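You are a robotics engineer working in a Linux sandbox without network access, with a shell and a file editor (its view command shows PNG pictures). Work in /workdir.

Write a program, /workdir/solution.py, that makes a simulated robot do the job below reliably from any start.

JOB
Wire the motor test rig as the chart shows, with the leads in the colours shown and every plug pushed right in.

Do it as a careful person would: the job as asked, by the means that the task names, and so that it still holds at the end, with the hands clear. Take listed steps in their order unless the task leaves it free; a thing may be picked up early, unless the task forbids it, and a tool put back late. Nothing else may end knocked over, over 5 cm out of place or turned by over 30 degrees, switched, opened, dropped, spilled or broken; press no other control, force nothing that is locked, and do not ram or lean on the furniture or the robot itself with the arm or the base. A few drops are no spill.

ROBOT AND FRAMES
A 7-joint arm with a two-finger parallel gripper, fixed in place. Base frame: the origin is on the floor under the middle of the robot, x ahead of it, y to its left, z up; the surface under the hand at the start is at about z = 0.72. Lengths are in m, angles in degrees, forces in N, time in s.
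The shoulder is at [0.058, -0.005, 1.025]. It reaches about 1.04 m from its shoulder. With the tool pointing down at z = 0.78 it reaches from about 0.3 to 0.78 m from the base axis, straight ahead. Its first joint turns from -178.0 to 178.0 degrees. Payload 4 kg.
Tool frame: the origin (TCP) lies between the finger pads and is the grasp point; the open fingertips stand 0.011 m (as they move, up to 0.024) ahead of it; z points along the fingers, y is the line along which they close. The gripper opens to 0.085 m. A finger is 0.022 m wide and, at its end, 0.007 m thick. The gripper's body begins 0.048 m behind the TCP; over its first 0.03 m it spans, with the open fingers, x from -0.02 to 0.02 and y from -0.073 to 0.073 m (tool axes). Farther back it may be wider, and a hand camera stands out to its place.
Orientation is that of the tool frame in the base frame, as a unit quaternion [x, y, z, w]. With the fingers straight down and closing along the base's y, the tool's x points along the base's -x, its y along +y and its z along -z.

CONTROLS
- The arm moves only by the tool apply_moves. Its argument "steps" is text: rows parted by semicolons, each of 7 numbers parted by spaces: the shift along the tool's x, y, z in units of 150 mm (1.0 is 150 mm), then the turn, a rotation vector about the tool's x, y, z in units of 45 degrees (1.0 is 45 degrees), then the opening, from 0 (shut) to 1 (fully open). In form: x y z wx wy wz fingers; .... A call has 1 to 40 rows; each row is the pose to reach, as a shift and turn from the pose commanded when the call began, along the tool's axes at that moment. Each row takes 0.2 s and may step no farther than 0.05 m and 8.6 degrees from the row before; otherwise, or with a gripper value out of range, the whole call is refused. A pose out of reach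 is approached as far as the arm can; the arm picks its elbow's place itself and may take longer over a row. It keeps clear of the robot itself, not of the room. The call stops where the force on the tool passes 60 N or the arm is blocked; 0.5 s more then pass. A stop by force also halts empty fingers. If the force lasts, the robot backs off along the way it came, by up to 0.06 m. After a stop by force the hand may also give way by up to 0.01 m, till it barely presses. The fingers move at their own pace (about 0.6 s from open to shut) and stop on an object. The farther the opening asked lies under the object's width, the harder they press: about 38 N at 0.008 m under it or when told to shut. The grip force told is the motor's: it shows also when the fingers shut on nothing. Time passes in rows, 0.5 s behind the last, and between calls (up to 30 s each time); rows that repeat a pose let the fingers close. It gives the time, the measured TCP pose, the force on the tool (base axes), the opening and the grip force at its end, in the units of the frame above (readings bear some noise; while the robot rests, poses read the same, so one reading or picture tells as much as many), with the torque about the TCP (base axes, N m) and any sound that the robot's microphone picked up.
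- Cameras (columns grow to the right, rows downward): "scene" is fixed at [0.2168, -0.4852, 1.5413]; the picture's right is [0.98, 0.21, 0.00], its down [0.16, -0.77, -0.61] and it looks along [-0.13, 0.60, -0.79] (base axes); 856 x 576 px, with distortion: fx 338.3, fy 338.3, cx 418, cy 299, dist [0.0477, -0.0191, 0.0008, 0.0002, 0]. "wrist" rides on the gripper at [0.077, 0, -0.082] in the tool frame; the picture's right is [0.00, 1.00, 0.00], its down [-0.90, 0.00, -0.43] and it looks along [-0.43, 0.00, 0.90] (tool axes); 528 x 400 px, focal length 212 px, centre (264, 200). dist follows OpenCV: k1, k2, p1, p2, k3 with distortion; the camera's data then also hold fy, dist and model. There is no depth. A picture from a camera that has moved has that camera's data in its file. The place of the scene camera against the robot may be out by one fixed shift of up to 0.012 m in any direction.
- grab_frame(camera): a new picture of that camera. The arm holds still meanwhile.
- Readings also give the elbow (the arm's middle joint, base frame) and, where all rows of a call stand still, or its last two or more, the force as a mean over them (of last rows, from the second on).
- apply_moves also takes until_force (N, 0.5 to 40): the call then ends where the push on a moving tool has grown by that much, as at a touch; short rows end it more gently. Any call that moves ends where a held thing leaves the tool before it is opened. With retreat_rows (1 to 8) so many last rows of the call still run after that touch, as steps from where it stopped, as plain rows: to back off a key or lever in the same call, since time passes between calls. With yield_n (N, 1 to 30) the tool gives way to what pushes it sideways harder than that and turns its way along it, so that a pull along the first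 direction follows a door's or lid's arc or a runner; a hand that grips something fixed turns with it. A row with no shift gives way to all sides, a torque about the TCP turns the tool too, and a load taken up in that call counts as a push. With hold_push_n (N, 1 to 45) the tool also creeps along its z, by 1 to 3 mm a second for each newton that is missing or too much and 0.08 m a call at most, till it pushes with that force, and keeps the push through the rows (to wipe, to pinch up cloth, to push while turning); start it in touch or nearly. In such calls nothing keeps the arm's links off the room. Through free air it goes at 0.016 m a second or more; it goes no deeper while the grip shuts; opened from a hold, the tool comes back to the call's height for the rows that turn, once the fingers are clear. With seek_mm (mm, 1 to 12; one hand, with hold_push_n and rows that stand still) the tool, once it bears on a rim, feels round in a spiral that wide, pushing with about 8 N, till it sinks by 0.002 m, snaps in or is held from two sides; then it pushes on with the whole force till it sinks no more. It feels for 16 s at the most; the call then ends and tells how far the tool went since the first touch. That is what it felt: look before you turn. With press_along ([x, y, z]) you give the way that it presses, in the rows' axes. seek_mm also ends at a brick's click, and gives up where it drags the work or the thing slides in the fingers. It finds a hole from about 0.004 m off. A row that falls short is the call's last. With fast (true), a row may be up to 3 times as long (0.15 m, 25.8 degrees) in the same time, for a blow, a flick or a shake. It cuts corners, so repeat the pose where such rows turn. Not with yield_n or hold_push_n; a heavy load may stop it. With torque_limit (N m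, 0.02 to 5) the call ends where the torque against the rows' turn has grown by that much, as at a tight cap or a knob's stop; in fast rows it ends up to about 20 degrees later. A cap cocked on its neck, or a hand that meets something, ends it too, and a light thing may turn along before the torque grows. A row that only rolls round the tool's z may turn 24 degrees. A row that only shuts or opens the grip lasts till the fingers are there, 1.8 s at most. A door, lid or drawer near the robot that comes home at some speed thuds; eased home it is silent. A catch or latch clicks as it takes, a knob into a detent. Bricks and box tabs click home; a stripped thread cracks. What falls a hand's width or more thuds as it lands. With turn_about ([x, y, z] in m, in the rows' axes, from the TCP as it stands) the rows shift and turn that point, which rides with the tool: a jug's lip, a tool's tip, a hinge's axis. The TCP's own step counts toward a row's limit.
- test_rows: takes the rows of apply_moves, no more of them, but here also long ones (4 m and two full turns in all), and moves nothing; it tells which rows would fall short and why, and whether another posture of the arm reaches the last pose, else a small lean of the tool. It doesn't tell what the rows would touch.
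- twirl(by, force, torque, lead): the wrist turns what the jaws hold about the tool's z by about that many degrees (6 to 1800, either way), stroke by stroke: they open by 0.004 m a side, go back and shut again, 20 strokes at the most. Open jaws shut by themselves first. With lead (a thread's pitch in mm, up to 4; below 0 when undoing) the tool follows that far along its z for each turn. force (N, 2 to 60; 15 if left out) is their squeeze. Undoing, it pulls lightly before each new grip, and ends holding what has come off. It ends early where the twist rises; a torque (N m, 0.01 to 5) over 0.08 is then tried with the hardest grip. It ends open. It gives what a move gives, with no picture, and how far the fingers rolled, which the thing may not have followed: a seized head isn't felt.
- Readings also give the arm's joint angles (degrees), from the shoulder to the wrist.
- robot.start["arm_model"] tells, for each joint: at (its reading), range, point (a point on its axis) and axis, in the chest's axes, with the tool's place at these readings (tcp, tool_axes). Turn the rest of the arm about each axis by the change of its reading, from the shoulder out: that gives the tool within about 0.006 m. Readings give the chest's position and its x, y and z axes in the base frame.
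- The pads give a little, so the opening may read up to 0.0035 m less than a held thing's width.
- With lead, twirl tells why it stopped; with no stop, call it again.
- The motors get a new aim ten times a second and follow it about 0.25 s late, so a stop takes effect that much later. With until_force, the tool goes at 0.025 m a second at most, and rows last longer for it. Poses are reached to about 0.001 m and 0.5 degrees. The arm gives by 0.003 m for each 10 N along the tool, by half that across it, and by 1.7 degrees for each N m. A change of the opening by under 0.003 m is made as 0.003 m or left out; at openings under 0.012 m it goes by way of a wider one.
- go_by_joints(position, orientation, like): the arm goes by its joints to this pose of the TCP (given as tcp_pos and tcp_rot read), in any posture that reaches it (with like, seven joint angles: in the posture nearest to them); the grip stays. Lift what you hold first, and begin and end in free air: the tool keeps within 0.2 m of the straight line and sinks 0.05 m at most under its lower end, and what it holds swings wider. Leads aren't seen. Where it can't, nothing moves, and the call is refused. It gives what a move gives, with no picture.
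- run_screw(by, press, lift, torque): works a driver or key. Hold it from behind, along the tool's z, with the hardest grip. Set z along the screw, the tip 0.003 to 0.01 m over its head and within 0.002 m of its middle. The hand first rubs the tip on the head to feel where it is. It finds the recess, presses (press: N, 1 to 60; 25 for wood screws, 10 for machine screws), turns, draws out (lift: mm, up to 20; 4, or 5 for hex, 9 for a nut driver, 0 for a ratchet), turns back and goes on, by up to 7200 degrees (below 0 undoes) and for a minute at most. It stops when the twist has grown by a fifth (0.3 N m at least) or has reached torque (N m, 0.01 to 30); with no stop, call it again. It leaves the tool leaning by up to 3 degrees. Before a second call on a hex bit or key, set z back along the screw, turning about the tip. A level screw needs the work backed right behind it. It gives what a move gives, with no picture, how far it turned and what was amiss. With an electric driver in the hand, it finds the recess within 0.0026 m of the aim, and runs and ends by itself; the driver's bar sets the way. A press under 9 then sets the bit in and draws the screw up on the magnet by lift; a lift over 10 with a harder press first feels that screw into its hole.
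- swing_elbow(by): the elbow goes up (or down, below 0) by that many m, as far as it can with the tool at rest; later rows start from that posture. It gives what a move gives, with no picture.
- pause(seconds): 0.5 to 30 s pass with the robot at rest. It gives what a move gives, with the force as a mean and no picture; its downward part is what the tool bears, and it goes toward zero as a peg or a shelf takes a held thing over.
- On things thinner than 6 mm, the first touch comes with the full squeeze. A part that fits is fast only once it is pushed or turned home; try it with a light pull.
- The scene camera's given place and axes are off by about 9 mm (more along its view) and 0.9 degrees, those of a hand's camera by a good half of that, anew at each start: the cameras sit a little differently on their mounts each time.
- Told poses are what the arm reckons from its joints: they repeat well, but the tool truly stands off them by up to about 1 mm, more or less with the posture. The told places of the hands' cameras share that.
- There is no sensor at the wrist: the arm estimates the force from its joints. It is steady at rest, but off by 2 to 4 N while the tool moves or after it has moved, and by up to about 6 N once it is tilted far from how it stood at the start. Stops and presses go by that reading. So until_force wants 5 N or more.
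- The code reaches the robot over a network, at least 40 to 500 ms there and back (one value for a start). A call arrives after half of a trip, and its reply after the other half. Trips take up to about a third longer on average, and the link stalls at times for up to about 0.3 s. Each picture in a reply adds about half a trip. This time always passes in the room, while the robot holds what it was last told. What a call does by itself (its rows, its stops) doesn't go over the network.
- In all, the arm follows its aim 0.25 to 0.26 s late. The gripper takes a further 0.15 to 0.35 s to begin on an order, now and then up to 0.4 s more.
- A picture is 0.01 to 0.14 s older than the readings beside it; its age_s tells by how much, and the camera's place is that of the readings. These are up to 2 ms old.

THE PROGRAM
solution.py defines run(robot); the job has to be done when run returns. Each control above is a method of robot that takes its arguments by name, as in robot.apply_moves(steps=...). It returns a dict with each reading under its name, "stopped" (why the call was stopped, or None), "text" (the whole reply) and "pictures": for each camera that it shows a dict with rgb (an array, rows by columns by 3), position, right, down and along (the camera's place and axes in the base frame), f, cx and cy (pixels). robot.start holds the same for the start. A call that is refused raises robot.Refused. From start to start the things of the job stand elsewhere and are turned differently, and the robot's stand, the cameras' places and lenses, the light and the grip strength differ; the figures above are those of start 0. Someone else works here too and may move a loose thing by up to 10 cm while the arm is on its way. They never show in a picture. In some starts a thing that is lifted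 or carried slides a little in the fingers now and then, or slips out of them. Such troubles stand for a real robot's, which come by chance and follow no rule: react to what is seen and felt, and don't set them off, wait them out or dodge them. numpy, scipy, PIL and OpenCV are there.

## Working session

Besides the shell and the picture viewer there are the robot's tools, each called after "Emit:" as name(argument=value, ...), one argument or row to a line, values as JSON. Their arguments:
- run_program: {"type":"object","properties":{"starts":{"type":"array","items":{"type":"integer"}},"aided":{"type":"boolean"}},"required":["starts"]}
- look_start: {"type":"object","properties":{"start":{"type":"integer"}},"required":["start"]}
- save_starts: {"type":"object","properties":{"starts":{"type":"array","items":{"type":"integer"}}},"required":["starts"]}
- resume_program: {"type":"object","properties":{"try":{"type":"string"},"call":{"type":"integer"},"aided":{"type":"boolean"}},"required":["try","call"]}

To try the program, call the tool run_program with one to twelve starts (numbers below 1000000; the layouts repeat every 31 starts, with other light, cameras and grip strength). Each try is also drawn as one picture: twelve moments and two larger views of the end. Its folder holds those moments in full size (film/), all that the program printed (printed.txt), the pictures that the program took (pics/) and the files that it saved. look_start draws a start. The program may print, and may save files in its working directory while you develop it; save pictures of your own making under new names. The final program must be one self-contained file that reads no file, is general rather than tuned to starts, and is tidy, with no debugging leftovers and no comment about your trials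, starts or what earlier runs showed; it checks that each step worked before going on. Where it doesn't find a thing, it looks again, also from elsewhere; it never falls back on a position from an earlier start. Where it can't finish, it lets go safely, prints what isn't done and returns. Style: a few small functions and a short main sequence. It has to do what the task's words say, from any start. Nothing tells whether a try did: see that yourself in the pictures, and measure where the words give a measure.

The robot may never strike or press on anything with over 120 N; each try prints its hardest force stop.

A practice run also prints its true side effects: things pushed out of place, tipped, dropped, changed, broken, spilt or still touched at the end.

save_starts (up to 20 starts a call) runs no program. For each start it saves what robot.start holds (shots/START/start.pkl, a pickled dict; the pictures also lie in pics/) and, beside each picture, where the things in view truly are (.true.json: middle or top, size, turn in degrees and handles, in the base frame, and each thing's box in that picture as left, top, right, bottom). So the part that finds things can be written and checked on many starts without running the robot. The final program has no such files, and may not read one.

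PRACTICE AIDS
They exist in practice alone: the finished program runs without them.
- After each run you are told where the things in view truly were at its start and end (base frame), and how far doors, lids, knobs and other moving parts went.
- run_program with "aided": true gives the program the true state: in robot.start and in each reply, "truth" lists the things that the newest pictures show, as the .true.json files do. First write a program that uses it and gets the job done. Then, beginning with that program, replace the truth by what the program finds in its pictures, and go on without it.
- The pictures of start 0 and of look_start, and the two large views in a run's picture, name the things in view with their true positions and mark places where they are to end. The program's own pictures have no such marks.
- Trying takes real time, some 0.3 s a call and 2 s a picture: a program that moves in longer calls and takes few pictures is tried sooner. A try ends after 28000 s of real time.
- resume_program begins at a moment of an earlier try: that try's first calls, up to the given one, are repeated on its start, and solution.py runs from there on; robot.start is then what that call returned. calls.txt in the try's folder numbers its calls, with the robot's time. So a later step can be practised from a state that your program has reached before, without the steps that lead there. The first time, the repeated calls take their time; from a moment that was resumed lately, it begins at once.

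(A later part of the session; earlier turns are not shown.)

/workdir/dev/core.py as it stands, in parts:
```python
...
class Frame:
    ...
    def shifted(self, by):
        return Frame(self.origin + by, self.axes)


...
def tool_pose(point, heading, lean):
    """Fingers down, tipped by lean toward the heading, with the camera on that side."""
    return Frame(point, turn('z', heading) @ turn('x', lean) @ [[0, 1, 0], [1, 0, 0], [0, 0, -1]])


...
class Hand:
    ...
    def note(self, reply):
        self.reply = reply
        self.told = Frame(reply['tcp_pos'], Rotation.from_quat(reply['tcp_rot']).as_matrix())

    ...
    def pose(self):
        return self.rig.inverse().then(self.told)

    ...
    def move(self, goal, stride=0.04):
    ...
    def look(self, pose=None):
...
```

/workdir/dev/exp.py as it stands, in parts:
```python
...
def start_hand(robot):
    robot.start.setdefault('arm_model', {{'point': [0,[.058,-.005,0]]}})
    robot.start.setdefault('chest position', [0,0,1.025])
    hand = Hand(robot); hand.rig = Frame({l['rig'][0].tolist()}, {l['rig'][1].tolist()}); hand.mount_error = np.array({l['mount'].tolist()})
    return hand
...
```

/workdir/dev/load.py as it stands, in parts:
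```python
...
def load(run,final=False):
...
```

```bash
cd /workdir; cat dev/part2.py; cat dev/debug.py; cat dev/build.sh
```

```text
# ---------------------------------------------------------------- the hand

class Hand:
    """Moves the gripper and takes pictures, in the rig's frame."""

    def __init__(self, robot):
        self.robot, self.opening = robot, FULL_OPENING
        self.rig, self.mount_error = upright(0, 0, 0, 0), np.zeros(6)
        self.shoulder = np.add(robot.start['chest position'], robot.start['arm_model']['point'][1])
        self.note(robot.start)

    def note(self, reply):
        self.reply = reply
        self.told = Frame(reply['tcp_pos'], Rotation.from_quat(reply['tcp_rot']).as_matrix())

    @property
    def pose(self):
        return self.rig.inverse().then(self.told)

    def send(self, poses, **options):
        steps = [self.pose.inverse().then(pose) for pose in poses]
        rows = [[*step.origin / 0.15, *Rotation.from_matrix(step.axes).as_rotvec(degrees=True) / 45,
                 self.opening / FULL_OPENING] for step in steps]
        text = ';'.join(' '.join(f'{number:.5f}' for number in row) for row in rows)
        self.note(self.robot.apply_moves(steps=text, **options))

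    def twist(self, pose):
        """The bearing of a pose from the shoulder, and how far the wrist is wound from that."""
        outward = bearing(pose.origin - self.rig.into(self.shoulder))
        return np.array([outward, wrap(bearing(pose.axes[:, 0]) - outward)])

    def reaches(self, pose):
        wrist = self.rig.out(pose.out([0, 0, -0.31]))
        return 0.26 < np.linalg.norm(wrist - self.shoulder) < 0.73 and abs(self.twist(pose)[1]) < 150

    def path(self, goal, stride):
        """Poses on the straight way to the goal that never wind the wrist past its end."""
        start = self.pose
        swing = (self.twist(goal) - self.twist(start)).sum()
        tilt = Rotation.from_matrix(start.axes.T @ turn('z', -swing) @ goal.axes).as_rotvec(degrees=True)
        way = goal.origin - start.origin
        count = int(max(np.linalg.norm(way) / stride, (abs(swing) + np.linalg.norm(tilt)) / 8)) + 1
        return [Frame(start.origin + t * way,
                      turn('z', t * swing) @ start.axes @ Rotation.from_rotvec(t * tilt, degrees=True).as_matrix())
                for t in np.arange(1, count + 1) / count]

    def move(self, goal, stride=0.04):
        for _ in range(3):
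            self.send(self.path(goal, stride)[:20])
            if self.reply['stopped']:
                raise Trouble(f"a move was stopped: {self.reply['stopped']}")
            miss = self.pose.inverse().then(goal)
            if np.linalg.norm(miss.origin) < 0.004 and Rotation.from_matrix(miss.axes).magnitude() < 0.04:
                return
        raise Trouble('the arm does not reach a pose')

    def rise(self, height):
        if self.pose.origin[2] < height:
            self.move(self.pose.shifted(UP * (height - self.pose.origin[2])))

    def settle(self):
        self.note(self.robot.pause(seconds=0.5))

    def grip(self, opening):
        self.opening = opening
        self.send([self.pose])

    def holds_plug(self):
        return self.opening == 0 and 0.0095 < self.reply['width'] < 0.0145

    def unwind(self, pose):
        """Goes to the pose with the elbow on top and the wrist unwound."""
        goal = self.rig.then(pose)
        x, y, _ = goal.origin - self.shoulder
        try:
            self.note(self.robot.go_by_joints(
                position=goal.origin.tolist(), orientation=Rotation.from_matrix(goal.axes).as_quat().tolist(),
                like=[float(np.degrees(np.arctan2(y, x))), 0, 0, 90, 0, 60, 0]))
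        except self.robot.Refused:
            self.move(pose)

    def look(self, pose=None):
        if pose:
            self.move(pose)
        self.settle()
        shot = Shot(self.robot.grab_frame(camera='wrist')['pictures']['wrist'])
        shot.place(self.rig, self.mount_error)
        shot.finger_row = int(shot.pixels(self.pose.out(FINGERTIP))[1])
        return shot


# ---------------------------------------------------------------- finding things

def survey(hand):
    """Finds the rig roughly, looking round from high up."""
    hand.rig = upright(0, 0, 0, 0)
    hand.rise(1.15)
    for heading in (-65, -110, -20, -155):
        pose = upright(0, 0, 0, heading).then(tool_pose([0, 0.42, 1.17], 0, 25))
        hand.unwind(pose)
        shot = hand.look()
        found, score = locate(shot, RIG_PATCHES, np.array([*shot.camera.origin[:2], MAT_HEIGHT, 0]), 0.5, 180, 0.02)
        if score > 0.35:
            return found
    raise Trouble('the rig is not in sight')


def fit_rig(shots, empty, rig, mount_error):
    """The rig's pose and the error of the camera's mount that best explain the sockets in the pictures."""
    values = np.array([*rig, *mount_error])
    for slack in (0.02, 0.002):
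        views = [(shot, see_sockets(shot.place(upright(*values[:4]), values[4:]), empty, slack)) for shot in shots]
        views = [(shot, seen) for shot, seen in views if seen]
        if len(views) < 3:
            raise Trouble('too few sockets are in sight')

        def misfit(v):
            errors = [shot.place(upright(*v[:4]), v[4:]).pixels(SOCKETS[list(seen)]) - list(seen.values())
                      for shot, seen in views]
            return np.concatenate([np.vstack(errors).ravel(), (v[4:] - mount_error) * np.repeat([60, 30], 3),
                                   [(v[2] - MAT_HEIGHT) * 300]])

        fit = least_squares(misfit, values, loss='soft_l1', f_scale=0.5, x_scale=[1, 1, 1, 200] + [1] * 6)
        values = fit.x
    if np.median(np.abs(fit.fun)) > 0.6:
        raise Trouble('the sockets are not where the rig should have them')
    return values[:4], values[4:]


def find_rig(hand, empty):
    """Sets the hand's frame to the rig and calibrates the camera on its sockets."""
    rough = survey(hand)
    hand.rig = upright(*rough)
    shots = [hand.look(tool_pose(OVERVIEW, 0, 15))]
    for x, heading in ((-0.2, 0), (-0.12, -55), (0, 0), (0.1, 55), (0.2, 0)):
        shots.append(hand.look(tool_pose([x, -0.125, 0.11], heading, 15)))
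    rig, hand.mount_error = fit_rig(shots, empty, rough, hand.mount_error)
    hand.rig = upright(*rig)


def follow_rig(hand, shot, filled):
    """Corrects the rig's place by the sockets in one picture, since pushes may shift it."""
    seen = see_sockets(shot, [k for k in range(len(SOCKETS)) if k not in filled], 0.008)
    if not seen:
        raise Trouble('the sockets are not where they were')

    def misfit(v):
        errors = shot.pixels(upright(v[0], v[1], 0, v[2]).out(SOCKETS[list(seen)])) - list(seen.values())
        return np.append(errors, v * [100, 100, 1])

    x, y, heading = least_squares(misfit, np.zeros(3), loss='soft_l1', f_scale=0.5, x_scale=[1, 1, 200]).x
    note('sockets', list(seen), np.array([x * 1000, y * 1000, heading * 10]))
    hand.rig = hand.rig.then(upright(x, y, 0, heading))


def read_chart(hand):
    for x, z, heading in ((0, 0.38, 0), (-0.1, 0.42, 10), (0.1, 0.42, -10)):
        wiring = read_wires(hand.look(tool_pose([x, -0.08, z], heading, 45)))
        if wiring:
            return wiring
    raise Trouble('the chart cannot be read')


def loose_lead_maps(shot, filled):
    """The lead maps without the fingers and the plugs that stand in sockets."""
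    keep = np.ones(shot.rgb.shape[:2], np.float32)
    keep[shot.finger_row - 4:] = 0
    for socket in filled:
        corners = shot.pixels(SOCKETS[socket] + grid([-0.009, 0.009], [-0.04, 0], [-0.008, 0.008]))
        cv2.fillConvexPoly(keep, cv2.convexHull(corners.round().astype(np.int32)), 0)
    return {colour: image * keep for colour, image in shot.lead_maps(MAT_POINTS).items()}


def clutter(shot, maps, points):
    """How much of the mat at these points is covered by leads."""
    return shot.sample(np.max(list(maps.values()), 0), points).mean(-1)


def find_plugs(hand, shot, colour, filled):
    """The loose plugs of a colour in the overview or, failing that, in views from elsewhere."""
    for x, y in ((-0.17, -0.14), (0.17, -0.14), (-0.17, -0.26), (0.17, -0.26), (None, None)):
        plugs = see_plugs(shot, loose_lead_maps(shot, filled)[colour], (0, -0.14), (0.4, 0.14))
        if plugs:
            return plugs
        if x is None:
            raise Trouble(f'no loose {colour} plug is in sight')
        shot = hand.look(tool_pose([x, y, 0.22], 0, 10))


# ---------------------------------------------------------------- handling plugs

def hand_outline(opening):
    """Points on the gripper and its camera, in the tool's frame."""
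    points = [grid([0.054, 0.1], [-0.025, 0, 0.025], [-0.072, -0.093])]
    for back in np.arange(-0.024, 0.13, 0.008):
        wide = np.interp(back, [-0.024, 0.008, 0.027, 0.068, 0.09],
                         [*(opening / 2 + np.array([0.007, 0.008, 0.032])), 0.062 + 0.12 * opening, 0.045])
        deep = np.interp(back, [0.008, 0.03, 0.07, 0.08], [0.011, 0.02, 0.02, 0.04])
        points.append(grid([-deep, 0, deep], np.linspace(-wide, wide, 9), [-back]))
    return np.vstack(points)


def clearance(points, filled):
    """The least distance of the points from the units and the plugs that stand in them."""
    boxes = UNITS + [((x - RADIUS, -0.05, 0), (x + RADIUS, 0, z + RADIUS)) for x, _, z in SOCKETS[list(filled)]]
    return min(np.linalg.norm(points - np.clip(points, low, high), axis=1).min() for low, high in boxes)


def grip_for(lean):
    """The tool in the frame of a held plug: the fingertips just above its underside and behind its front."""
    c, s = np.cos(np.radians(lean)), np.sin(np.radians(lean))
    half_width, _, length = FINGERTIP
    return tool_pose([0, HALF_BODY - 0.0055 - length * s - half_width * c,
                      0.001 - RADIUS + length * c + half_width * s], 0, lean)


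def seat(grip, socket):
    """The tool's pose when the held plug is home in the socket."""
    return grip.shifted(SOCKETS[socket] - [0, HALF_BODY, 0])


def plan_grasp(hand, shot, maps, plug, socket, filled):
    """The best way to take a plug: its frame once the closing fingers have turned it, the grip and the opening."""
    x, y, z, heading, pitch = plug
    floor = min(z - RADIUS, 0) if z < 0 else 0
    choices = []
    for skew, lean in itertools.product([wrap(way + slant) for way in (0, 180) for slant in range(-60, 61, 10)],
                                        range(10, 36, 5)):
        c, s = np.cos(np.radians(skew)), abs(np.sin(np.radians(skew)))
        opening = max(0.032 * s / abs(c) + 0.008, PLUG_OPENING + 2 * (HALF_BODY * s + RADIUS * (abs(c) - 1)))
        spot, grip = pitched(x, y, z, heading + skew, pitch * c), grip_for(lean)
        lowest = spot.then(grip).out(FINGERTIP * [[1, 1, 1], [-1, 1, 1]])[:, 2].min()
        grip = grip.shifted(-UP * min(lowest - floor - 0.001, 0.004))
        grasp, home = spot.then(grip), seat(grip, socket)
        room = clearance(grasp.out(hand_outline(opening)), filled)
        poses = grasp, grasp.shifted(0.11 * UP), home.shifted([0, 0.035, 0]), home.shifted(STAND_OFF)
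        if room > 0.003 and all(map(hand.reaches, poses)):
            sides = opening / 2 + np.linspace(-0.001, 0.008, 6)
            under_fingers = spot.out(grid([*sides, *-sides], np.linspace(-0.011, 0.011, 12), [-0.003]))
            cost = (abs(skew) / 15 + abs(lean - 17) / 10 + 8 * clutter(shot, maps, under_fingers)
                    + 200 * max(0.01 - room, 0))
            choices.append((cost, spot, grip, opening))
    if not choices:
        raise Trouble('a plug lies where the fingers cannot get at it')
    return min(choices, key=lambda choice: choice[0])[1:]


def look_closely(hand, plug, colour, filled):
    """Measures a plug from above and from its side, following it if it has been moved."""
    for _ in range(3):
        was = plug.origin
        shot = hand.look(tool_pose([was[0], min(was[1], -0.03) - 0.05, 0.16], 0, 10))
        maps = loose_lead_maps(shot, filled)
        plugs = see_plugs(shot, maps[colour], was, (0.13, 0.13))
        if not plugs:
            break
        plug = min(plugs, key=lambda p: np.linalg.norm(p.origin - was))
        if np.linalg.norm(plug.origin - was) > 0.025:
            continue
        heading = bearing(plug.axes[:, 1])
        side = np.copysign(0.12, plug.into([0, -0.15, 0])[0])
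        beside = hand.look(upright(*plug.out([side, 0, 0]), heading + 180 * (abs(heading) > 110))
                           .then(tool_pose([0, -0.05, 0.155], 0, 10)))
        found = fit_plug([(shot, maps[colour]), (beside, loose_lead_maps(beside, filled)[colour])], plug)
        if found is not None:
            return shot, maps, found
    raise Trouble(f'the {colour} plug is no longer where it was')


def take(hand, plug, colour, socket, filled):
    """Picks a plug up and gives the tool in its frame. One that is held amiss is laid down handier: None."""
    shot, maps, plug = look_closely(hand, plug, colour, filled)
    spot, grip, hand.opening = plan_grasp(hand, shot, maps, plug, socket, filled)
    grasp, skew = spot.then(grip), wrap(bearing(spot.axes[:, 1]) - plug[3])
    hand.move(grasp.shifted(0.11 * UP))
    hand.move(grasp.shifted(0.018 * UP))
    hand.send(hand.path(grasp, 0.005), until_force=12)
    hand.grip(0)
    grip.origin[1:] = spot.into(hand.pose.origin)[1:]
    if hand.reply['width'] < 0.002:
        raise Trouble(f'the fingers did not close on the {colour} plug')
    if abs(skew) > 90 or not hand.holds_plug():
        lay_down(hand, grip, np.clip(wrap(plug[3]), -90, 90) + skew, shot, filled)
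        return None
    hand.rise(0.1)
    return grip


def lay_down(hand, grip, heading, shot, filled):
    """Lays the held plug on a clear part of the mat nearby."""
    spots = grid(np.linspace(-0.24, 0.24, 25), np.linspace(-0.18, -0.08, 11), [RADIUS])
    around = grid(np.linspace(-0.025, 0.025, 17), np.linspace(-0.025, 0.03, 19), [0])
    cost = 2 * clutter(shot, loose_lead_maps(shot, filled), spots[:, None] + around)
    cost += np.linalg.norm(spots - hand.pose.origin, axis=1)
    pose = upright(*spots[cost.argmin()], heading).then(grip)
    hand.rise(0.08)
    hand.move(pose.shifted(0.06 * UP))
    hand.move(pose.shifted(0.015 * UP))
    hand.send(hand.path(pose, 0.005), until_force=8)
    let_go(hand)


def let_go(hand):
    """Opens the fingers and draws them back along their length."""
    hand.grip(np.clip(hand.reply['width'] + 0.01, PLUG_OPENING, FULL_OPENING))
    hand.move(hand.pose.shifted(-0.05 * hand.pose.axes[:, 2]))


def push_home(hand, grip, socket):
    """Feels for the hole and pushes the held plug in, harder if it has entered. True once it has snapped in."""
    tip = grip.into([0, HALF_BODY + PIN, 0]).round(4).tolist()
    for force in PUSHES:
        hand.send([hand.pose] * 5, hold_push_n=force, seek_mm=6 if force == PUSHES[0] else 1, turn_about=tip,
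                  press_along=hand.pose.axes[1].round(4).tolist())
        note('pushed', socket, force, hand.reply.get('heard'), (hand.pose.out(tip) - SOCKETS[socket]) * 1000, Rotation.from_matrix(grip.axes.T @ hand.pose.axes).as_rotvec(degrees=True))
        if 'snap' in str(hand.reply.get('heard')):
            return True
        if not hand.holds_plug() or hand.pose.out(tip)[1] < 0.003:
            break
    return False


def plug_in(hand, grip, socket, filled):
    """Carries the held plug to the socket and pushes it home. False if it does not go in."""
    home = seat(grip, socket)
    shot = hand.look(home.shifted(STAND_OFF))
    if not hand.holds_plug():
        raise Trouble('a plug slipped in the fingers')
    follow_rig(hand, shot, filled)
    ready = home.shifted([0, -PIN - 0.006, 0])
    hand.move(ready.shifted([0, -0.005, 0.03]))
    hand.move(ready, 0.015)
    if push_home(hand, grip, socket):
        let_go(hand)
        return True
    hand.move(ready.shifted([0, -0.01, 0]), 0.01)
    hand.move(home.shifted(STAND_OFF))
    return False


# ---------------------------------------------------------------- the job

def next_step(hand, shot, wiring, filled):
    """The plug to take next, its colour and its socket. Leads are done one by one, from the units outward."""
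    open_sockets = {colour: [k for k in wiring if wiring[k] == colour and k not in filled] for colour in LEAD_TINTS}
    colours = ([colour for colour in open_sockets if len(open_sockets[colour]) == 1]
               or [colour for colour in open_sockets if open_sockets[colour]])
    plugs = {colour: find_plugs(hand, shot, colour, filled) for colour in colours}
    colour = max(colours, key=lambda c: max(plug.origin[1] for plug in plugs[c]))
    sockets, plugs = sorted(open_sockets[colour]), plugs[colour][:len(open_sockets[colour])]
    plug, *others = sorted(plugs, key=lambda p: -abs(p.origin[1] + 0.12))
    is_right_end = any(plug.into(other.origin)[0] < 0 for other in others)
    return plug, colour, sockets[is_right_end]


def overview(hand):
    hand.rise(0.11)
    hand.opening = FULL_OPENING
    pose = tool_pose(OVERVIEW, 0, 15)
    hand.move(pose)
    if np.abs(np.array(hand.reply['joint angles'])[[2, 4]]).max() > 45:
        hand.unwind(pose)
    return hand.look()


def run(robot):
    hand = Hand(robot)
    find_rig(hand, list(range(len(SOCKETS))))
    wiring, filled = read_chart(hand), set()
    for _ in range(ROUNDS):
        shot = overview(hand)
        maps = shot.lead_maps(MAT_POINTS)
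        shown = {k for k in wiring if plug_shows_in(shot, maps[wiring[k]], k)}
        note('filled', filled, shown)
        filled &= shown
        if len(filled) == len(wiring):
            break
        try:
            plug, colour, socket = next_step(hand, shot, wiring, filled)
            grip = take(hand, plug, colour, socket, filled)
            if grip and plug_in(hand, grip, socket, filled):
                filled.add(socket)
            elif grip:
                lay_down(hand, grip, 0, shot, filled)
        except Trouble as trouble:
            print(trouble)
            let_go(hand)


# DEBUG
import time as _time, pickle as _pickle
np.set_printoptions(precision=1, suppress=True, linewidth=200)
_log = open('log.txt', 'w'); _n = [0, 0]
def note(*a):
    print(*a, file=_log, flush=True)
class _Spy:
    def __init__(s, robot): s._r = robot; s.start = robot.start; s.Refused = robot.Refused
    def __getattr__(s, name):
        f = getattr(s._r, name)
        def call(**k):
            try: r = f(**k)
            except s._r.Refused as e:
                note('  REFUSED', name, e); raise
            _n[0] += 1
            if name == 'grab_frame':
                _n[1] += 1; note('  #%d pic %d' % (_n[0], _n[1])); return r
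            h = _H[0]; p = h.rig.inverse().then(Frame(r['tcp_pos'], Rotation.from_quat(r['tcp_rot']).as_matrix()))
            note('  #%d %s t%.1f' % (_n[0], name[:5], r['time']), p.origin * 1000, 'h%.1f l%.1f' % (bearing(p.axes[:, 0]), np.degrees(np.arcsin(p.axes[2, 0]))),
                 'F', np.array(r['wrist_force']) @ h.rig.axes, 'w%.1f' % (r['width'] * 1000), 'q', np.round(r['joint angles']).astype(int).tolist(),
                 {a: b for a, b in k.items() if a in ('until_force', 'hold_push_n', 'seek_mm')} or '', r.get('heard') or '', r['stopped'] or '')
            return r
        return call
_H = [None]
_init = Hand.__init__
def _spy_init(s, robot):
    _H[0] = s; _init(s, robot)
Hand.__init__ = _spy_init
def _traced(name, show):
    f = globals()[name]
    def g(*a, **k):
        try: r = f(*a, **k)
        except Trouble as e:
            note('TROUBLE in', name, e); raise
        note(name, show(r, *a)); return r
    globals()[name] = g
_pl = lambda p: np.r_[p.origin * 1000, bearing(p.axes[:, 1])]
_traced('next_step', lambda r, *a: (_pl(r[0]), r[1:]))
_traced('plan_grasp', lambda r, *a: ('skew %.0f lean %.0f open %.0f' % (wrap(bearing(r[0].axes[:, 1]) - a[3][3]), np.degrees(np.arcsin(r[1].axes[2, 0])), r[2] * 1000)))
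_traced('fit_rig', lambda r, *a: (r[0] * [1000, 1000, 1000, 1], r[1] * 1000))
_traced('take', lambda r, *a: r and r.origin * 1000)
_traced('lay_down', lambda r, *a: '')
_shots = []
_look = Hand.look
def _spy_look(s, *a, **k):
    shot = _look(s, *a, **k)
    _shots.append(dict(n=_n[1], told=(shot.told.origin, shot.told.axes), tool=(s.told.origin, s.told.axes), rig=(s.rig.origin, s.rig.axes), mount=s.mount_error, row=shot.finger_row))
    _pickle.dump(_shots, open('looks.pkl', 'wb'))
    return shot
Hand.look = _spy_look
_run = run
def run(robot):
    _run(_Spy(robot))
cd /workdir; cat dev/part1.py dev/part2.py > dev/core.py; cat dev/core.py dev/debug.py > solution.py; python -m py_compile solution.py
```

```bash
cd /workdir; cat dev/brief.py; ls runs/011_start2 runs/011_start9; grep -n "pushed 11" runs/011_start2/log.txt runs/011_start9/log.txt | head
```

```text
import sys,glob,re
for d in sorted(glob.glob(f'/workdir/runs/{sys.argv[1]}*')):
    print('==',d.split('/')[-1]);out=''
    for l in open(d+'/log.txt'):
        l=re.sub(r'\s+',' ',l.replace('array(','').replace('np.float64','')).replace('[ ','[').strip()
        if l.startswith('#'):
            if 'pic' in l:pic=l.split()[-1]
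            elif 'go_by' in l:out+=' |J'
            elif re.search(r'thud|pop|blocked|passed|grown',l):out+=' |'+re.sub(r' q \[[^]]*\]','',l)[:150]
            continue
        if l.startswith('filled'):
            a,b=re.findall(r'set\(\)|\{[^}]*\}',l);print(out);out=f'p{pic}'+('' if set(re.findall(r'\d+',a))==set(re.findall(r'\d+',b)) else ' '+l)
        elif l.startswith('next_step'):out+=' '+' '.join(re.findall(r"\('(\w+)', (\d+)\)",l)[0])
        elif l.startswith('take'):pass
        elif l.startswith('sockets'):out+=' |rig '+l[l.rindex('['):]
        else:out+=' |'+l.replace('fit_plug ','').replace('plan_grasp ','').replace('pushed ','')
    print(out)
runs/011_start2:
calls.txt
film
film.png
log.txt
looks.pkl
pics
printed.txt
solution.py

runs/011_start9:
calls.txt
film
film.png
log.txt
looks.pkl
pics
printed.txt
solution.py
runs/011_start2/log.txt:108:pushed 11 25 None [0.9 6.4 1.7] [ 0.4 -1.7  0.4]
runs/011_start2/log.txt:110:pushed 11 35 None [0.4 7.5 0.7] [ 1.8 -2.7  0.6]
runs/011_start2/log.txt:112:pushed 11 45 None [0.7 7.8 0.6] [ 0.4 -2.9  0.4]
runs/011_start9/log.txt:106:pushed 11 25 None [ 0.1  8.5 -0.3] [ 0.1 -1.9  0. ]
runs/011_start9/log.txt:108:pushed 11 35 None [-0.2  8.8 -0.7] [ 0.5 -2.9  0.2]
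runs/011_start9/log.txt:110:pushed 11 45 None [-0.   9.1 -0.8] [ 0.  -3.   0.4]
```

```bash
cd /workdir; sed -n 60,135p runs/011_start9/log.txt | cut -c1-220; echo; sed -n 100,125p runs/011_start2/log.txt | cut -c1-220
```

```text
  #52 pic 14
fit_plug [-82.2 -29.7   6.2 -68.7   3.1] [0.87, 0.9]
plan_grasp skew 50 lean 20 open 46
  #53 apply t94.2 [-85.1 -38.2 137.3] h-18.9 l19.9 F [-0.8  0.3  1.8] w46.4 q [60, 38, 9, 89, 4, 35, -28]   
  #54 apply t95.7 [-85.1 -38.6  45. ] h-18.5 l20.2 F [-1.6  0.6  1.1] w46.4 q [60, 47, 9, 93, 5, 22, -29]   
  #55 apply t97.4 [-85.3 -38.   27.4] h-18.8 l20.1 F [-1.2 -0.7  1.3] w46.4 q [61, 49, 10, 93, 4, 21, -30] {'until_force': 12}  
  #56 apply t99.6 [-84.1 -37.7  31.2] h-18.8 l20.3 F [ 0.7 -2.   6.8] w12.0 q [61, 48, 10, 93, 4, 21, -30]   
  #57 apply t100.9 [-84.7 -38.1  96.8] h-18.8 l20.1 F [-1.   0.4  1.9] w12.0 q [60, 42, 9, 91, 5, 30, -29]   
take [ 0.  -8.2 24.7]
  #58 apply t103.0 [ 119.4 -117.   116. ] h0.1 l20.2 F [-2.4  0.6  1.4] w12.0 q [13, 36, -18, 100, 6, 26, 18]   
  #59 pause t104.3 [ 119.9 -117.7  116. ] h0.1 l20.0 F [-2.   0.1  2.4] w12.0 q [13, 36, -17, 100, 6, 26, 17]   
  #60 pic 15
sockets [5, 6, 7, 8, 9, 10, 11] [ 0.2 -0.3  0.1]
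  #61 apply t106.5 [120.5 -47.   90.9] h0.1 l20.0 F [-1.4  0.8  1.6] w12.0 q [19, 45, -14, 87, 7, 30, 15]   
  #62 apply t108.0 [119.9 -42.   61.6] h0.1 l20.0 F [-1.2  0.8  1.3] w12.0 q [20, 48, -14, 88, 7, 27, 14]   
  #63 apply t112.4 [119.8 -23.8  60.4] h-0.3 l17.7 F [-1.3 -0.   0.4] w12.0 q [22, 50, -13, 81, 7, 33, 14] {'hold_push_n': 25, 'seek_mm': 6} snap stopped in row 5: it sank and bears again, or is held from two sides; the 
pushed 8 25 snap [-0.3 11.3 -2.7] [ 0.1 -2.3  0.3]
  #64 apply t113.9 [119.8 -23.8  60.3] h-0.3 l17.7 F [-1.4  0.2  0.5] w23.7 q [22, 50, -13, 81, 7, 33, 14]   
  #65 apply t115.3 [119.9 -39.3 107.4] h-0.3 l17.7 F [-0.9  1.   0.2] w23.7 q [20, 45, -14, 82, 7, 37, 14]   
  #66 apply t116.4 [119.9 -38.8 110.5] h-0.3 l17.9 F [-0.8  0.7  0.4] w23.7 q [20, 45, -14, 82, 6, 37, 14]   
  #67 apply t118.8 [   0.1 -190.3  259.7] h0.2 l15.1 F [-0.9  0.1  1.7] w85.2 q [25, 14, -17, 102, 3, 49, 5]   
  #68 pause t120.2 [   0.5 -189.9  259.1] h0.0 l15.1 F [-0.9 -0.   1.8] w85.2 q [25, 14, -17, 102, 3, 49, 5]   
  #69 pic 16
filled {8} {8}
next_step (array([-169. ,  -48. ,    6.5,   60. ]), ('green', 11))
  #70 apply t123.8 [-169.1  -97.7  161.3] h-0.2 l10.0 F [-1.6  0.2  0.8] w85.2 q [52, 36, -14, 87, 14, 50, -23]   
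  #71 pause t125.3 [-169.2  -97.8  161.1] h-0.2 l10.0 F [-1.6  0.   0.7] w85.2 q [52, 36, -14, 87, 14, 50, -23]   
  #72 pic 17
  #73 apply t129.2 [-184.3 -178.2  160.6] h60.2 l10.0 F [-1.9  0.   1.5] w85.2 q [33, 34, -37, 98, 17, 48, 33]   
  #74 pause t130.5 [-184.2 -178.1  160.9] h60.1 l10.1 F [-1.8  0.1  1.5] w85.2 q [33, 34, -37, 98, 17, 48, 33]   
  #75 pic 18
fit_plug [-166.7  -49.4    6.8   61.2    4.5] [0.86, 0.88]
plan_grasp skew -10 lean 20 open 29
  #76 apply t133.6 [-157.9  -55.6  138. ] h51.2 l24.1 F [-2.6  0.6  1.5] w28.9 q [26, 45, -38, 88, 14, 37, 38]   
  #77 apply t135.1 [-158.3  -55.6   44.8] h51.1 l24.6 F [-1.7  0.9  1.5] w28.9 q [28, 54, -34, 92, 17, 25, 38]   
  #78 apply t136.8 [-158.3  -56.4   27.8] h51.3 l24.5 F [-2.4  0.7  1.6] w28.9 q [28, 55, -33, 93, 18, 22, 38] {'until_force': 12}  
  #79 apply t138.6 [-158.4  -56.5   28.3] h51.3 l24.5 F [-2.3  0.1  3.9] w12.0 q [28, 55, -33, 93, 18, 22, 38]   
  #80 apply t139.8 [-158.3  -56.6   99.8] h51.3 l24.5 F [-1.7  0.6  1. ] w12.0 q [26, 48, -37, 91, 16, 31, 38]   
take [ 0.  -9.2 22.3]
  #81 apply t142.9 [ 269.1 -118.6  113.3] h-0.1 l20.0 F [-1.7  1.3  1.1] w12.0 q [-4, 46, -24, 84, 8, 37, 32]   
  #82 pause t144.3 [ 268.8 -118.6  113.2] h0.1 l20.0 F [-1.4  0.9  1.1] w12.0 q [-4, 46, -24, 84, 8, 37, 31]   
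  #83 pic 19
sockets [9, 10, 11] [0.1 0.1 0. ]
  #84 apply t146.9 [269.7 -48.5  89.3] h0.1 l20.0 F [-0.4  0.3  1.3] w12.0 q [4, 54, -21, 71, 9, 41, 28]   
  #85 apply t148.5 [269.3 -43.6  59.3] h0.2 l19.7 F [-2.   0.4  1. ] w12.0 q [5, 56, -20, 71, 9, 38, 28]   
  #86 apply t152.3 [269.4 -27.9  60.2] h-0.0 l18.1 F [-2.3 -0.9  0.7] w12.0 q [7, 58, -19, 65, 9, 44, 27] {'hold_push_n': 25, 'seek_mm': 6}  stopped in row 5: it sank and bears again, or is held from two sides; the comma
pushed 11 25 None [ 0.1  8.5 -0.3] [ 0.1 -1.9  0. ]
  #87 apply t169.8 [269.3 -27.2  60.4] h-0.2 l17.1 F [-3.1 -8.6 -1.5] w11.6 q [7, 59, -19, 63, 9, 46, 27] {'hold_push_n': 35, 'seek_mm': 1}  
pushed 11 35 None [-0.2  8.8 -0.7] [ 0.5 -2.9  0.2]
  #88 apply t186.9 [269.  -26.9  60.4] h-0.4 l17.0 F [-1.6 -7.5 -3.7] w11.6 q [8, 59, -18, 63, 9, 46, 26] {'hold_push_n': 45, 'seek_mm': 1}  
pushed 11 45 None [-0.   9.1 -0.8] [ 0.  -3.   0.4]
  #89 apply t188.3 [267.3 -39.5  60.8] h0.4 l21.7 F [  0.3  14.7 -10.9] w12.0 q [4, 56, -21, 72, 8, 36, 29]   
  #90 apply t189.6 [267.1 -52.9  61. ] h-0.3 l20.2 F [-0.8 14.9 -8.7] w12.0 q [4, 55, -20, 74, 8, 37, 28]   
  #91 apply t191.6 [ 280.5 -116.4  139.7] h0.2 l21.4 F [-2.2  0.5 -0.5] w0.0 q [-4, 43, -23, 83, 7, 38, 32]   stopped in row 3: the held thing left the tool; the commanded pose is now the measured one
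  #92 apply t193.1 [ 280.2 -116.5  140.6] h0.4 l21.4 F [-1.6  1.6  1.5] w24.1 q [-4, 43, -23, 84, 7, 37, 32]   
  #93 apply t195.1 [ 278.8 -133.8  187.2] h0.4 l21.4 F [-0.4  1.1  2. ] w24.1 q [-6, 38, -25, 83, 6, 43, 33]   
  #94 apply t197.6 [  -0.5 -190.7  260.1] h-0.3 l15.2 F [-1.2  0.9  1.7] w85.2 q [18, 15, -26, 102, 7, 50, 2]   
  #95 pause t199.1 [   0.2 -190.3  259.8] h-0.4 l15.1 F [-1.1  0.9  1.7] w85.2 q [18, 15, -26, 102, 6, 50, 2]   
  #96 pic 20
filled {8} {7}
next_step (array([ 49. , -16. ,   6.5, -20. ]), ('black', 1))
  #97 apply t203.6 [ 48.2 -80.4 161.2] h0.3 l10.0 F [-0.9 -0.   1.9] w85.2 q [24, 39, -20, 83, 14, 51, 1]   
  #98 pause t204.9 [ 48.2 -80.6 160.8] h0.3 l10.0 F [-0.7 -0.1  1.8] w85.2 q [24, 39, -20, 83, 14, 51, 1]   
  #99 pic 21
  #100 apply t208.1 [-82.3 -44.7 161.8] h-10.0 l10.0 F [-1.8 -0.1  0.7] w85.2 q [43, 41, -14, 77, 14, 54, -23]   
  #101 pause t209.5 [-82.4 -44.7 161.8] h-10.0 l9.9 F [-1.9  0.   0.7] w85.2 q [43, 41, -14, 77, 14, 54, -23]   
  #102 pic 22
fit_plug [45.  -7.9 30.  -8.9 15.7] [0.76, -0.02]
  #103 apply t212.9 [ 41.4 -79.8 159.4] h-0.3 l10.1 F [-0.9 -0.   1.5] w85.2 q [25, 38, -19, 83, 14, 51, 0]   
  #104 pause t214.2 [ 41.2 -79.7 159.5] h-0.3 l10.1 F [-0.8  0.   1.7] w85.2 q [25, 38, -19, 83, 14, 51, 0]   
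  #105 pic 23
  #106 apply t217.4 [-80.5 -45.9 161.5] h-9.6 l9.7 F [-1.1  0.1  0.8] w85.2 q [43, 41, -14, 77, 14, 55, -22]   
  #107 pause t218.9 [-80.5 -45.8 161.5] h-9.6 l9.7 F [-1.2  0.3  0.8] w85.2 q [43, 41, -14, 77, 14, 55, -22]   
  #108 pic 24
fit_plug [ 45.  -10.1  50.2  -9.7   0.5] [0.8, -0.0]
  #109 apply t222.2 [ 42.9 -80.4 160. ] h-0.3 l10.3 F [-0.5  0.7  1.4] w85.2 q [24, 38, -21, 84, 15, 50, 0]   

take [ 0.  -6.9 21.2]
  #83 apply t120.2 [ 269.5 -118.3  114.8] h-0.3 l15.2 F [-1.7  0.1  1. ] w11.8 q [-21, 44, -41, 95, 27, 40, 21]   
  #84 pause t121.3 [ 269.6 -118.6  114.6] h-0.4 l15.2 F [-1.  -1.6  0.7] w11.8 q [-21, 44, -41, 95, 27, 40, 20]   
  #85 pic 19
sockets [9, 10, 11] [-0.2  0.   0. ]
  #86 apply t122.6 [268.5 -45.6  87.3] h0.2 l14.9 F [ 0.5 -0.7  0. ] w11.8 q [-11, 50, -37, 84, 29, 42, 17]   
  #87 apply t123.6 [269.2 -40.4  58.3] h0.2 l14.9 F [ 2.  -0.3  1.1] w11.8 q [-10, 53, -35, 84, 30, 39, 16]   
  #88 apply t127.3 [270.1 -27.8  60.8] h-0.4 l13.3 F [ 0.9 -2.   1.2] w11.8 q [-7, 54, -35, 80, 29, 44, 17] {'hold_push_n': 25, 'seek_mm': 6}  stopped in row 5: it sank and bears again, or is held from two sides; the com
pushed 11 25 None [0.9 6.4 1.7] [ 0.4 -1.7  0.4]
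  #89 apply t144.5 [270.3 -26.3  60.4] h-0.6 l12.3 F [ 1.9 -6.6 -5.6] w11.5 q [-7, 55, -34, 77, 27, 46, 18] {'hold_push_n': 35, 'seek_mm': 1}  
pushed 11 35 None [0.4 7.5 0.7] [ 1.8 -2.7  0.6]
  #90 apply t161.3 [269.9 -25.9  60.5] h-0.4 l12.1 F [ 0.8 -8.3 -5.2] w11.8 q [-5, 54, -32, 78, 26, 45, 18] {'hold_push_n': 45, 'seek_mm': 1}  
pushed 11 45 None [0.7 7.8 0.6] [ 0.4 -2.9  0.4]
  #91 apply t162.5 [268.3 -38.2  60.6] h-0.3 l16.8 F [  3.2  10.8 -12.1] w11.8 q [-10, 53, -34, 85, 26, 37, 19]   
  #92 apply t163.4 [268.1 -49.6  61. ] h-0.4 l15.5 F [-2.2 11.5 -9. ] w11.8 q [-10, 52, -33, 87, 27, 37, 19]   
  #93 apply t164.9 [ 272.6 -122.4  118. ] h0.5 l14.3 F [ 1.6 -2.2  2.1] w0.0 q [-19, 42, -38, 94, 24, 40, 24]   stopped in row 3: the held thing left the tool; the commanded pose is now the measured one
  #94 apply t166.5 [ 272.5 -122.5  117.8] h0.6 l14.2 F [ 0.4 -1.7  2. ] w24.1 q [-19, 42, -38, 94, 24, 41, 24]   
  #95 apply t167.5 [ 271.6 -134.9  167.1] h0.5 l14.3 F [0.8 0.7 0.6] w24.1 q [-23, 38, -41, 93, 21, 47, 27]   
  #96 apply t170.4 [   0.9 -189.1  260.1] h0.1 l15.1 F [ 0.4 -2.9  3.6] w85.1 q [-19, 3, -54, 116, -2, 47, 15]   
  #97 go_by t172.9 [   0.4 -189.9  260.1] h0.1 l15.2 F [ 1.4 -0.9  0.7] w85.1 q [13, 1, -21, 117, -4, 48, 17]   
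  #98 pause t173.9 [   0.5 -189.9  260. ] h-0.1 l15.1 F [ 1.3 -1.   0.7] w85.1 q [13, 1, -21, 117, -4, 48, 17]   
  #99 pic 20
filled {8} {7}
next_step (array([-169. ,   -5. ,    6.5,   40. ]), ('black', 1))
  #100 apply t177.4 [-169.5  -79.7  160.2] h0.0 l9.9 F [ 2.9 -1.5  1.6] w85.1 q [46, 27, -22, 104, 19, 42, -30]   
  #101 pause t178.6 [-168.9  -79.7  160.6] h0.0 l10.0 F [ 2.6 -1.7  2.1] w85.1 q [46, 27, -22, 104, 19, 42, -30]   
```

```bash
cd /workdir; grep -h "pushed" runs/011_start0/log.txt runs/009_start0/log.txt runs/008_start0/log.txt runs/011_start2/log.txt runs/011_start9/log.txt | cut -c1-150; head -c 1500 runs/011_start9/calls.txt; cat dev/show.py; cat dev/load.py; cat dev/exp.py; cat dev/x1.py
```

```text
pushed 8 25 snap [ 0.5 12.1 -2.4] [ 0.  -1.9  0.4]
pushed 11 25 snap [ 0.2 14.1 -0.7] [ 0.3 -1.4  0.5]
pushed 8 True [ 0.7  2.5 -0.2] [ 1.4 -3.8  0.2]
pushed 11 True [0.1 1.8 0. ] [ 0.8 -2.2  0.2]
pushed 6 True [0.3 0.5 0.3] [ 0.7 -3.4 -0.1]
pushed 9 True [ 0.6  4.7 -0.1] [ 2.7 -7.5  1. ]
pushed 3 False [-0.1 -0.5  0.7] [ 0.2 -5.6 -0.1]
pushed 3 False [-0.  -2.6  1. ] [ 0.1 -3.9 -0.3]
pushed 3 False [-0.6 -4.4  0.4] [-0.4 -3.2  0.5]
pushed 3 False [-0.2 -5.2  1. ] [ 0.2 -2.2 -0.3]
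pushed 3 True [-0.1  1.8  0.2] [ 0.  -4.3 -0.3]
pushed 2 False [ 0.  -4.5  8.5] [ 0.5 -8.2 -0.4]
pushed 2 False [ 0.  -3.7  7.8] [ 0.6 -7.4  0.1]
pushed 2 False [ 0.6 -3.6  8.5] [ 0.8 -8.7 -0.8]
pushed 2 False [ 0.7 -3.8  7.9] [ 1.5 -7.7 -0.3]
pushed 8 25 snap [ 0.4 14.3 -2. ] [ 0.  -2.3  0.2]
pushed 11 25 None [0.9 6.4 1.7] [ 0.4 -1.7  0.4]
pushed 11 35 None [0.4 7.5 0.7] [ 1.8 -2.7  0.6]
pushed 11 45 None [0.7 7.8 0.6] [ 0.4 -2.9  0.4]
pushed 8 25 snap [-0.3 11.3 -2.7] [ 0.1 -2.3  0.3]
pushed 11 25 None [ 0.1  8.5 -0.3] [ 0.1 -1.9  0. ]
pushed 11 35 None [-0.2  8.8 -0.7] [ 0.5 -2.9  0.2]
pushed 11 45 None [-0.   9.1 -0.8] [ 0.  -3.   0.4]
1 1.3 s apply_moves
2 7.2 s go_by_joints
3 8.5 s pause
4 9.0 s grab_frame
5 11.9 s apply_moves
6 13.3 s pause
7 13.6 s grab_frame
8 16.8 s apply_moves
9 18.2 s pause
10 18.6 s grab_frame
11 21.8 s apply_moves
12 23.3 s pause
13 23.7 s grab_frame
14 26.1 s apply_moves
15 27.5 s pause
16 27.9 s grab_frame
17 30.3 s apply_moves
18 31.7 s pause
19 32.1 s grab_frame
20 34.6 s apply_moves
21 36.0 s pause
22 36.4 s grab_frame
23 39.6 s apply_moves
24 41.0 s pause
25 41.5 s grab_frame
26 44.1 s apply_moves
27 45.5 s pause
28 45.9 s grab_frame
29 50.2 s apply_moves
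30 51.6 s pause
31 52.0 s grab_frame
32 56.4 s apply_moves
33 57.7 s pause
34 58.1 s grab_frame
35 61.2 s apply_moves
36 62.7 s apply_moves
37 64.4 s apply_moves
38 66.4 s apply_moves
39 68.4 s apply_moves
40 69.7 s apply_moves
41 70.8 s apply_moves
42 71.9 s apply_moves
43 74.4 s apply_moves
44 77.9 s go_by_joints
45 79.3 s pause
46 79.7 s grab_frame
47 84.0 s apply_moves
48 85.3 s pause
49 85.7 s grab_frame
50 89.4 s apply_moves
51 90.7 s pause
52 91.1 s grab_frame
53 94.2 s apply_moves
54 95.7 s apply_moves
55 97.4 s apply_moves
56 99.6 s apply_moves
57 100.9 s apply_moves
58 103.0 s apply_moves
59 104.3 s pause
60 104.8 s grab_frame
61 106.5 s apply_moves
62 108.0 s apply_moves
63 112.4 s apply_moves
64 113.9 s apply_moves
65 115.3 s apply_moves
66 116.4 s apply_moves
67 118.8 s apply_moves
68 120.2 s pause
69 120.5 s grab_frame
70 123.8 s apply_moves
71 125.3 s pause
72 125.7 s grab_frame
73 129.2 s apply_moves
74 130.import sys;sys.path.insert(0,'/workdir/dev')
from load import *
import re
run=sys.argv[1];S=load(run);L=open(f'/workdir/runs/{run}/log.txt').read().split('\n')
def pics(tag):
    out=[];last=None
    for l in L:
        m=re.search(r'pic (\d+)',l)
        if m:last=int(m[1])
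        if l.startswith(tag):out.append(last)
    return out
ims=[]
if sys.argv[2]=='top':
    for n in pics('filled'):
        i=top(S[n],step=.0014,y=(.03,-.28));cv2.putText(i,str(n),(2,14),0,.5,(0,0,255),1);ims.append(i)
    mont(ims,3,'/workdir/v/a.png')
elif sys.argv[2]=='held':
    for n in pics('sockets'):
        i=cv2.resize(bgr(S[n].rgb)[170:290,224:304],None,fx=3,fy=3,interpolation=cv2.INTER_CUBIC);cv2.putText(i,str(n),(2,14),0,.5,(0,0,255),1);ims.append(i)
    mont(ims,6,'/workdir/v/b.png')
else:
    for n in map(int,sys.argv[2:]):
        i=bgr(S[n].rgb);cv2.putText(i,str(n),(2,14),0,.5,(0,0,255),1);ims.append(i)
    mont(ims,3,'/workdir/v/c.png')
import sys,pickle,glob,json,cv2,numpy as np
sys.path.insert(0,'/workdir/dev')
from core import *
from mont import mont
np.set_printoptions(precision=1,suppress=True,linewidth=200)
def load(run,final=False):
    L=pickle.load(open(f'/workdir/runs/{run}/looks.pkl','rb'))
    files=sorted(glob.glob(f'/workdir/runs/{run}/pics/*_wrist.png'),key=lambda f:int(f.split('/')[-1].split('_')[0]))
    out={}
    for l in L:
        if l['n']>=len(files):break
        f=files[l['n']];d=json.load(open(f[:-3]+'json'));d['rgb']=cv2.imread(f)[...,::-1].copy()
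        s=Shot(d);s.told=Frame(*l['told']);m=L[-1] if final else l
        s.rig=Frame(*m['rig']);s.mount=m['mount'];s.place(s.rig,s.mount);s.finger_row=l['row'];s.tool=s.rig.inverse().then(Frame(*l['tool']));s.file=f
        out[l['n']]=s
    return out
def bgr(a):return np.ascontiguousarray(np.clip(a,0,255)[...,::-1].astype(np.uint8))
def top(s,z=RADIUS,step=.001,x=(-.36,.36),y=(.02,-.28)):
    return bgr(s.sample(s.rgb,sheet(np.arange(*x,step),np.arange(*y,-step),z)))
import sys,pickle,numpy as np
run,body=sys.argv[1],open(sys.argv[2]).read()
l=pickle.load(open(f'/workdir/runs/{run}/looks.pkl','rb'))[-1]
pre=f'''
def start_hand(robot):
    robot.start.setdefault('arm_model', {{'point': [0,[.058,-.005,0]]}})
    robot.start.setdefault('chest position', [0,0,1.025])
    hand = Hand(robot); hand.rig = Frame({l['rig'][0].tolist()}, {l['rig'][1].tolist()}); hand.mount_error = np.array({l['mount'].tolist()})
    return hand
'''
open('/workdir/solution.py','w').write(open('/workdir/dev/core.py').read()+pre+body+open('/workdir/dev/debug.py').read())
def nudge(hand, d, n=1, **k):
    v = hand.pose.axes.T @ np.array(d) / .15
    hand.note(hand.robot.apply_moves(steps=';'.join('%.5f %.5f %.5f 0 0 0 %.4f' % (*(v*(i+1)/n), hand.opening/.085) for i in range(n)), **k))
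def run(robot):
    hand = start_hand(robot); hand.opening = 0
    ready = hand.pose
    for dz in (0, .001):
        hand.move(ready.shifted([0,0,dz]))
        nudge(hand, [0,.004,0])
        for i in range(16):
            nudge(hand, [0,.0013,0])
            if hand.reply.get('heard') or hand.reply['stopped'] or (hand.reply['wrist_force'] @ hand.rig.axes)[1] < -38: break
        nudge(hand, [0,.001,0])
        note('back')
        nudge(hand, [0,-.025,0], 10)
    hand.move(ready)
    hand.send([hand.pose]*10, hold_push_n=25, press_along=hand.pose.axes[1].round(4).tolist())
    note(hand.reply['text'])
    hand.send([hand.pose]*5, hold_push_n=35, press_along=hand.pose.axes[1].round(4).tolist())
    nudge(hand, [0,-.025,0], 10)
    hand.move(ready)
    tip = hand.pose.axes.T @ [0,.034,-.021]
    hand.send([hand.pose]*5, hold_push_n=25, seek_mm=5, turn_about=tip.round(4).tolist(), press_along=hand.pose.axes[1].round(4).tolist())
    note(hand.reply['text'])
```

```bash
cd /workdir; cat > dev/x2.py <<'EOF'
def nudge(hand, d, n=1, **k):
    v = hand.pose.axes.T @ np.array(d) / .15
    hand.note(hand.robot.apply_moves(steps=';'.join('%.5f %.5f %.5f 0 0 0 %.4f' % (*(v*(i+1)/n), hand.opening/.085) for i in range(n)), **k))
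def run(robot):
    hand = start_hand(robot); hand.opening = 0
    nudge(hand, [0,.004,0])
    for i in range(26):
        nudge(hand, [0,.0013,0])
        print(hand.pose.origin*1000, hand.reply['wrist_force'] @ hand.rig.axes, np.array(hand.reply['wrist_torque']) @ hand.rig.axes*100, hand.reply.get('heard'))
        if hand.reply.get('heard') or hand.reply['stopped'] or (hand.reply['wrist_force'] @ hand.rig.axes)[1] < -42: break
    hand.opening = .024
    nudge(hand, [0,0,0])
    print(hand.pose.origin*1000)
    hand.move(hand.pose.shifted(-0.05 * hand.pose.axes[:, 2]))
    hand.look(tool_pose([.269,-.1,.14],0,10))
EOF
python - <<'EOF'
import pickle,numpy as np
L=pickle.load(open('/workdir/runs/011_start9/looks.pkl','rb'))
for l in L[8:24]: print(l['n'], np.round(l['rig'][0]*1000,1))
EOF
sed -i 's/^l=pickle.load(open(f.\/workdir\/runs\/{run}\/looks.pkl.,.rb.))\[-1\]/l=pickle.load(open(f"\/workdir\/runs\/{run}\/looks.pkl","rb"))[int(sys.argv[3]) if len(sys.argv)>3 else -1]/' dev/exp.py; head -4 dev/exp.py; python dev/exp.py 011_start9 dev/x2.py 19
```

```text
9 [538.1 440.  739. ]
10 [538.1 440.  739. ]
11 [538.1 440.  739. ]
12 [538.1 440.  739. ]
13 [538.1 440.  739. ]
14 [538.1 440.  739. ]
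15 [538.1 440.  739. ]
16 [538.  439.7 739. ]
17 [538.  439.7 739. ]
18 [538.  439.7 739. ]
19 [538.  439.7 739. ]
20 [538.1 439.7 739. ]
21 [538.1 439.7 739. ]
22 [538.1 439.7 739. ]
23 [538.1 439.7 739. ]
24 [538.1 439.7 739. ]
import sys,pickle,numpy as np
run,body=sys.argv[1],open(sys.argv[2]).read()
l=pickle.load(open(f"/workdir/runs/{run}/looks.pkl","rb"))[int(sys.argv[3]) if len(sys.argv)>3 else -1]
pre=f'''
```

Emit:
resume_program(
  try="011_start9",
  call=85,
)

```text
start 9: the program ran to its end; ended at 182 s after 28 calls; force stops 0; side effects: none; picture: runs/012_start9/film.png
truly, at the start (base frame, m): red test lead middle [0.304, 0.474, 0.742]; red plug middle [0.375, 0.381, 0.746], turned 48.0 degrees; red plug middle [0.403, 0.412, 0.746], turned 48.0 degrees; black test lead middle [0.542, 0.158, 0.742]; black plug middle [0.443, 0.22, 0.746], turned 48.0 degrees; black plug middle [0.471, 0.251, 0.746], turned 48.0 degrees; yellow test lead middle [0.254, 0.419, 0.742]; yellow plug middle [0.325, 0.326, 0.746], turned 48.0 degrees; yellow plug middle [0.353, 0.358, 0.746], turned 48.0 degrees; green test lead middle [0.353, 0.529, 0.742]; green plug middle [0.424, 0.436, 0.746], turned 48.0 degrees; green plug middle [0.452, 0.467, 0.746], turned 48.0 degrees; blue test lead middle [0.592, 0.214, 0.742]; blue plug middle [0.493, 0.275, 0.746], turned 48.0 degrees; blue plug middle [0.521, 0.306, 0.746], turned 48.0 degrees
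truly, at the end (base frame, m): red test lead middle [0.303, 0.474, 0.742]; red plug middle [0.375, 0.381, 0.746], turned 48.0 degrees; red plug middle [0.403, 0.412, 0.746], turned 48.0 degrees; black test lead middle [0.542, 0.158, 0.742]; black plug middle [0.443, 0.22, 0.746], turned 48.0 degrees; black plug middle [0.471, 0.251, 0.746], turned 48.0 degrees; yellow test lead middle [0.254, 0.419, 0.742]; yellow plug middle [0.325, 0.326, 0.746], turned 48.0 degrees; yellow plug middle [0.353, 0.358, 0.746], turned 48.0 degrees; green test lead middle [0.614, 0.235, 0.771]; green plug middle [0.732, 0.254, 0.776], turned -42.0 degrees; green plug middle [0.622, 0.354, 0.776], turned 139.0 degrees; blue test lead middle [0.592, 0.214, 0.742]; blue plug middle [0.493, 0.275, 0.746], turned 48.0 degrees; blue plug middle [0.521, 0.306, 0.746], turned 48.0 degrees; test rig board middle [0.483, 0.382, 0.787], turned -42.0 degrees
[269.7 -37.9  60. ] [-2.   1.3  1.3] [-27.  -29.8  -8. ] None
[269.2 -36.3  60.1] [-1.8  1.3  1.3] [-35.2 -23.7  -3. ] None
[269.5 -36.4  60.1] [-3.2 -1.   2.5] [-39.7 -14.3  10. ] None
[269.1 -36.3  60.2] [-4.3 -3.9  3.2] [-33.6 -19.5  12. ] None
[269.1 -36.   60.6] [-4.3 -7.1  5.6] [-37.  -17.2  20. ] None
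[269.2 -35.9  60.6] [-4.8 -8.6  6. ] [-32.4 -10.4  18. ] None
[268.9 -32.9  60.8] [-5.1 -6.3  4.9] [-12.3 -19.2 -17. ] None
[268.8 -32.8  60.8] [-4.3 -7.   4.6] [-18.6 -18.2 -18. ] None
[268.9 -32.5  60.9] [-5.3 -8.4  5.2] [-14.9 -28.3 -24. ] None
[268.8 -30.1  60.4] [-4.6 -7.3  4. ] [ -2.6 -37.4  -6. ] None
[268.9 -30.   60.4] [-5.4 -9.4  5.2] [ -4.  -37.3  -5. ] None
[268.9 -29.9  60.4] [ -5.7 -11.3   4.7] [-12.7 -39.7  -4. ] None
[268.9 -29.8  60.3] [ -6.2 -13.8   5.5] [-14.7 -37.5  -1. ] None
[269.1 -28.7  60. ] [ -5.7 -13.6   5.4] [-28.  -34.7  17. ] None
[269.  -28.3  59.9] [ -5.7 -14.6   5.9] [-27.8 -30.4  12. ] None
[269.1 -28.   59.8] [ -6.1 -16.3   5.6] [-24.  -25.7  12. ] None
[269.1 -27.8  59.8] [ -5.5 -17.    5.7] [-25.4 -25.6  11. ] None
[269.1 -27.1  59.6] [ -6.4 -19.1   6.2] [-31.3 -17.5  16. ] None
[269.2 -26.8  59.1] [ -7.2 -20.7   6.3] [-36.3 -16.6  15. ] None
[269.2 -26.6  58.7] [ -7.2 -21.1   6.5] [-32.7 -16.   12. ] None
[269.1 -22.2  58.5] [ -5.4 -16.1   4.8] [-42.   -4.2  16. ] snap
[269.1 -22.2  58.5]
```

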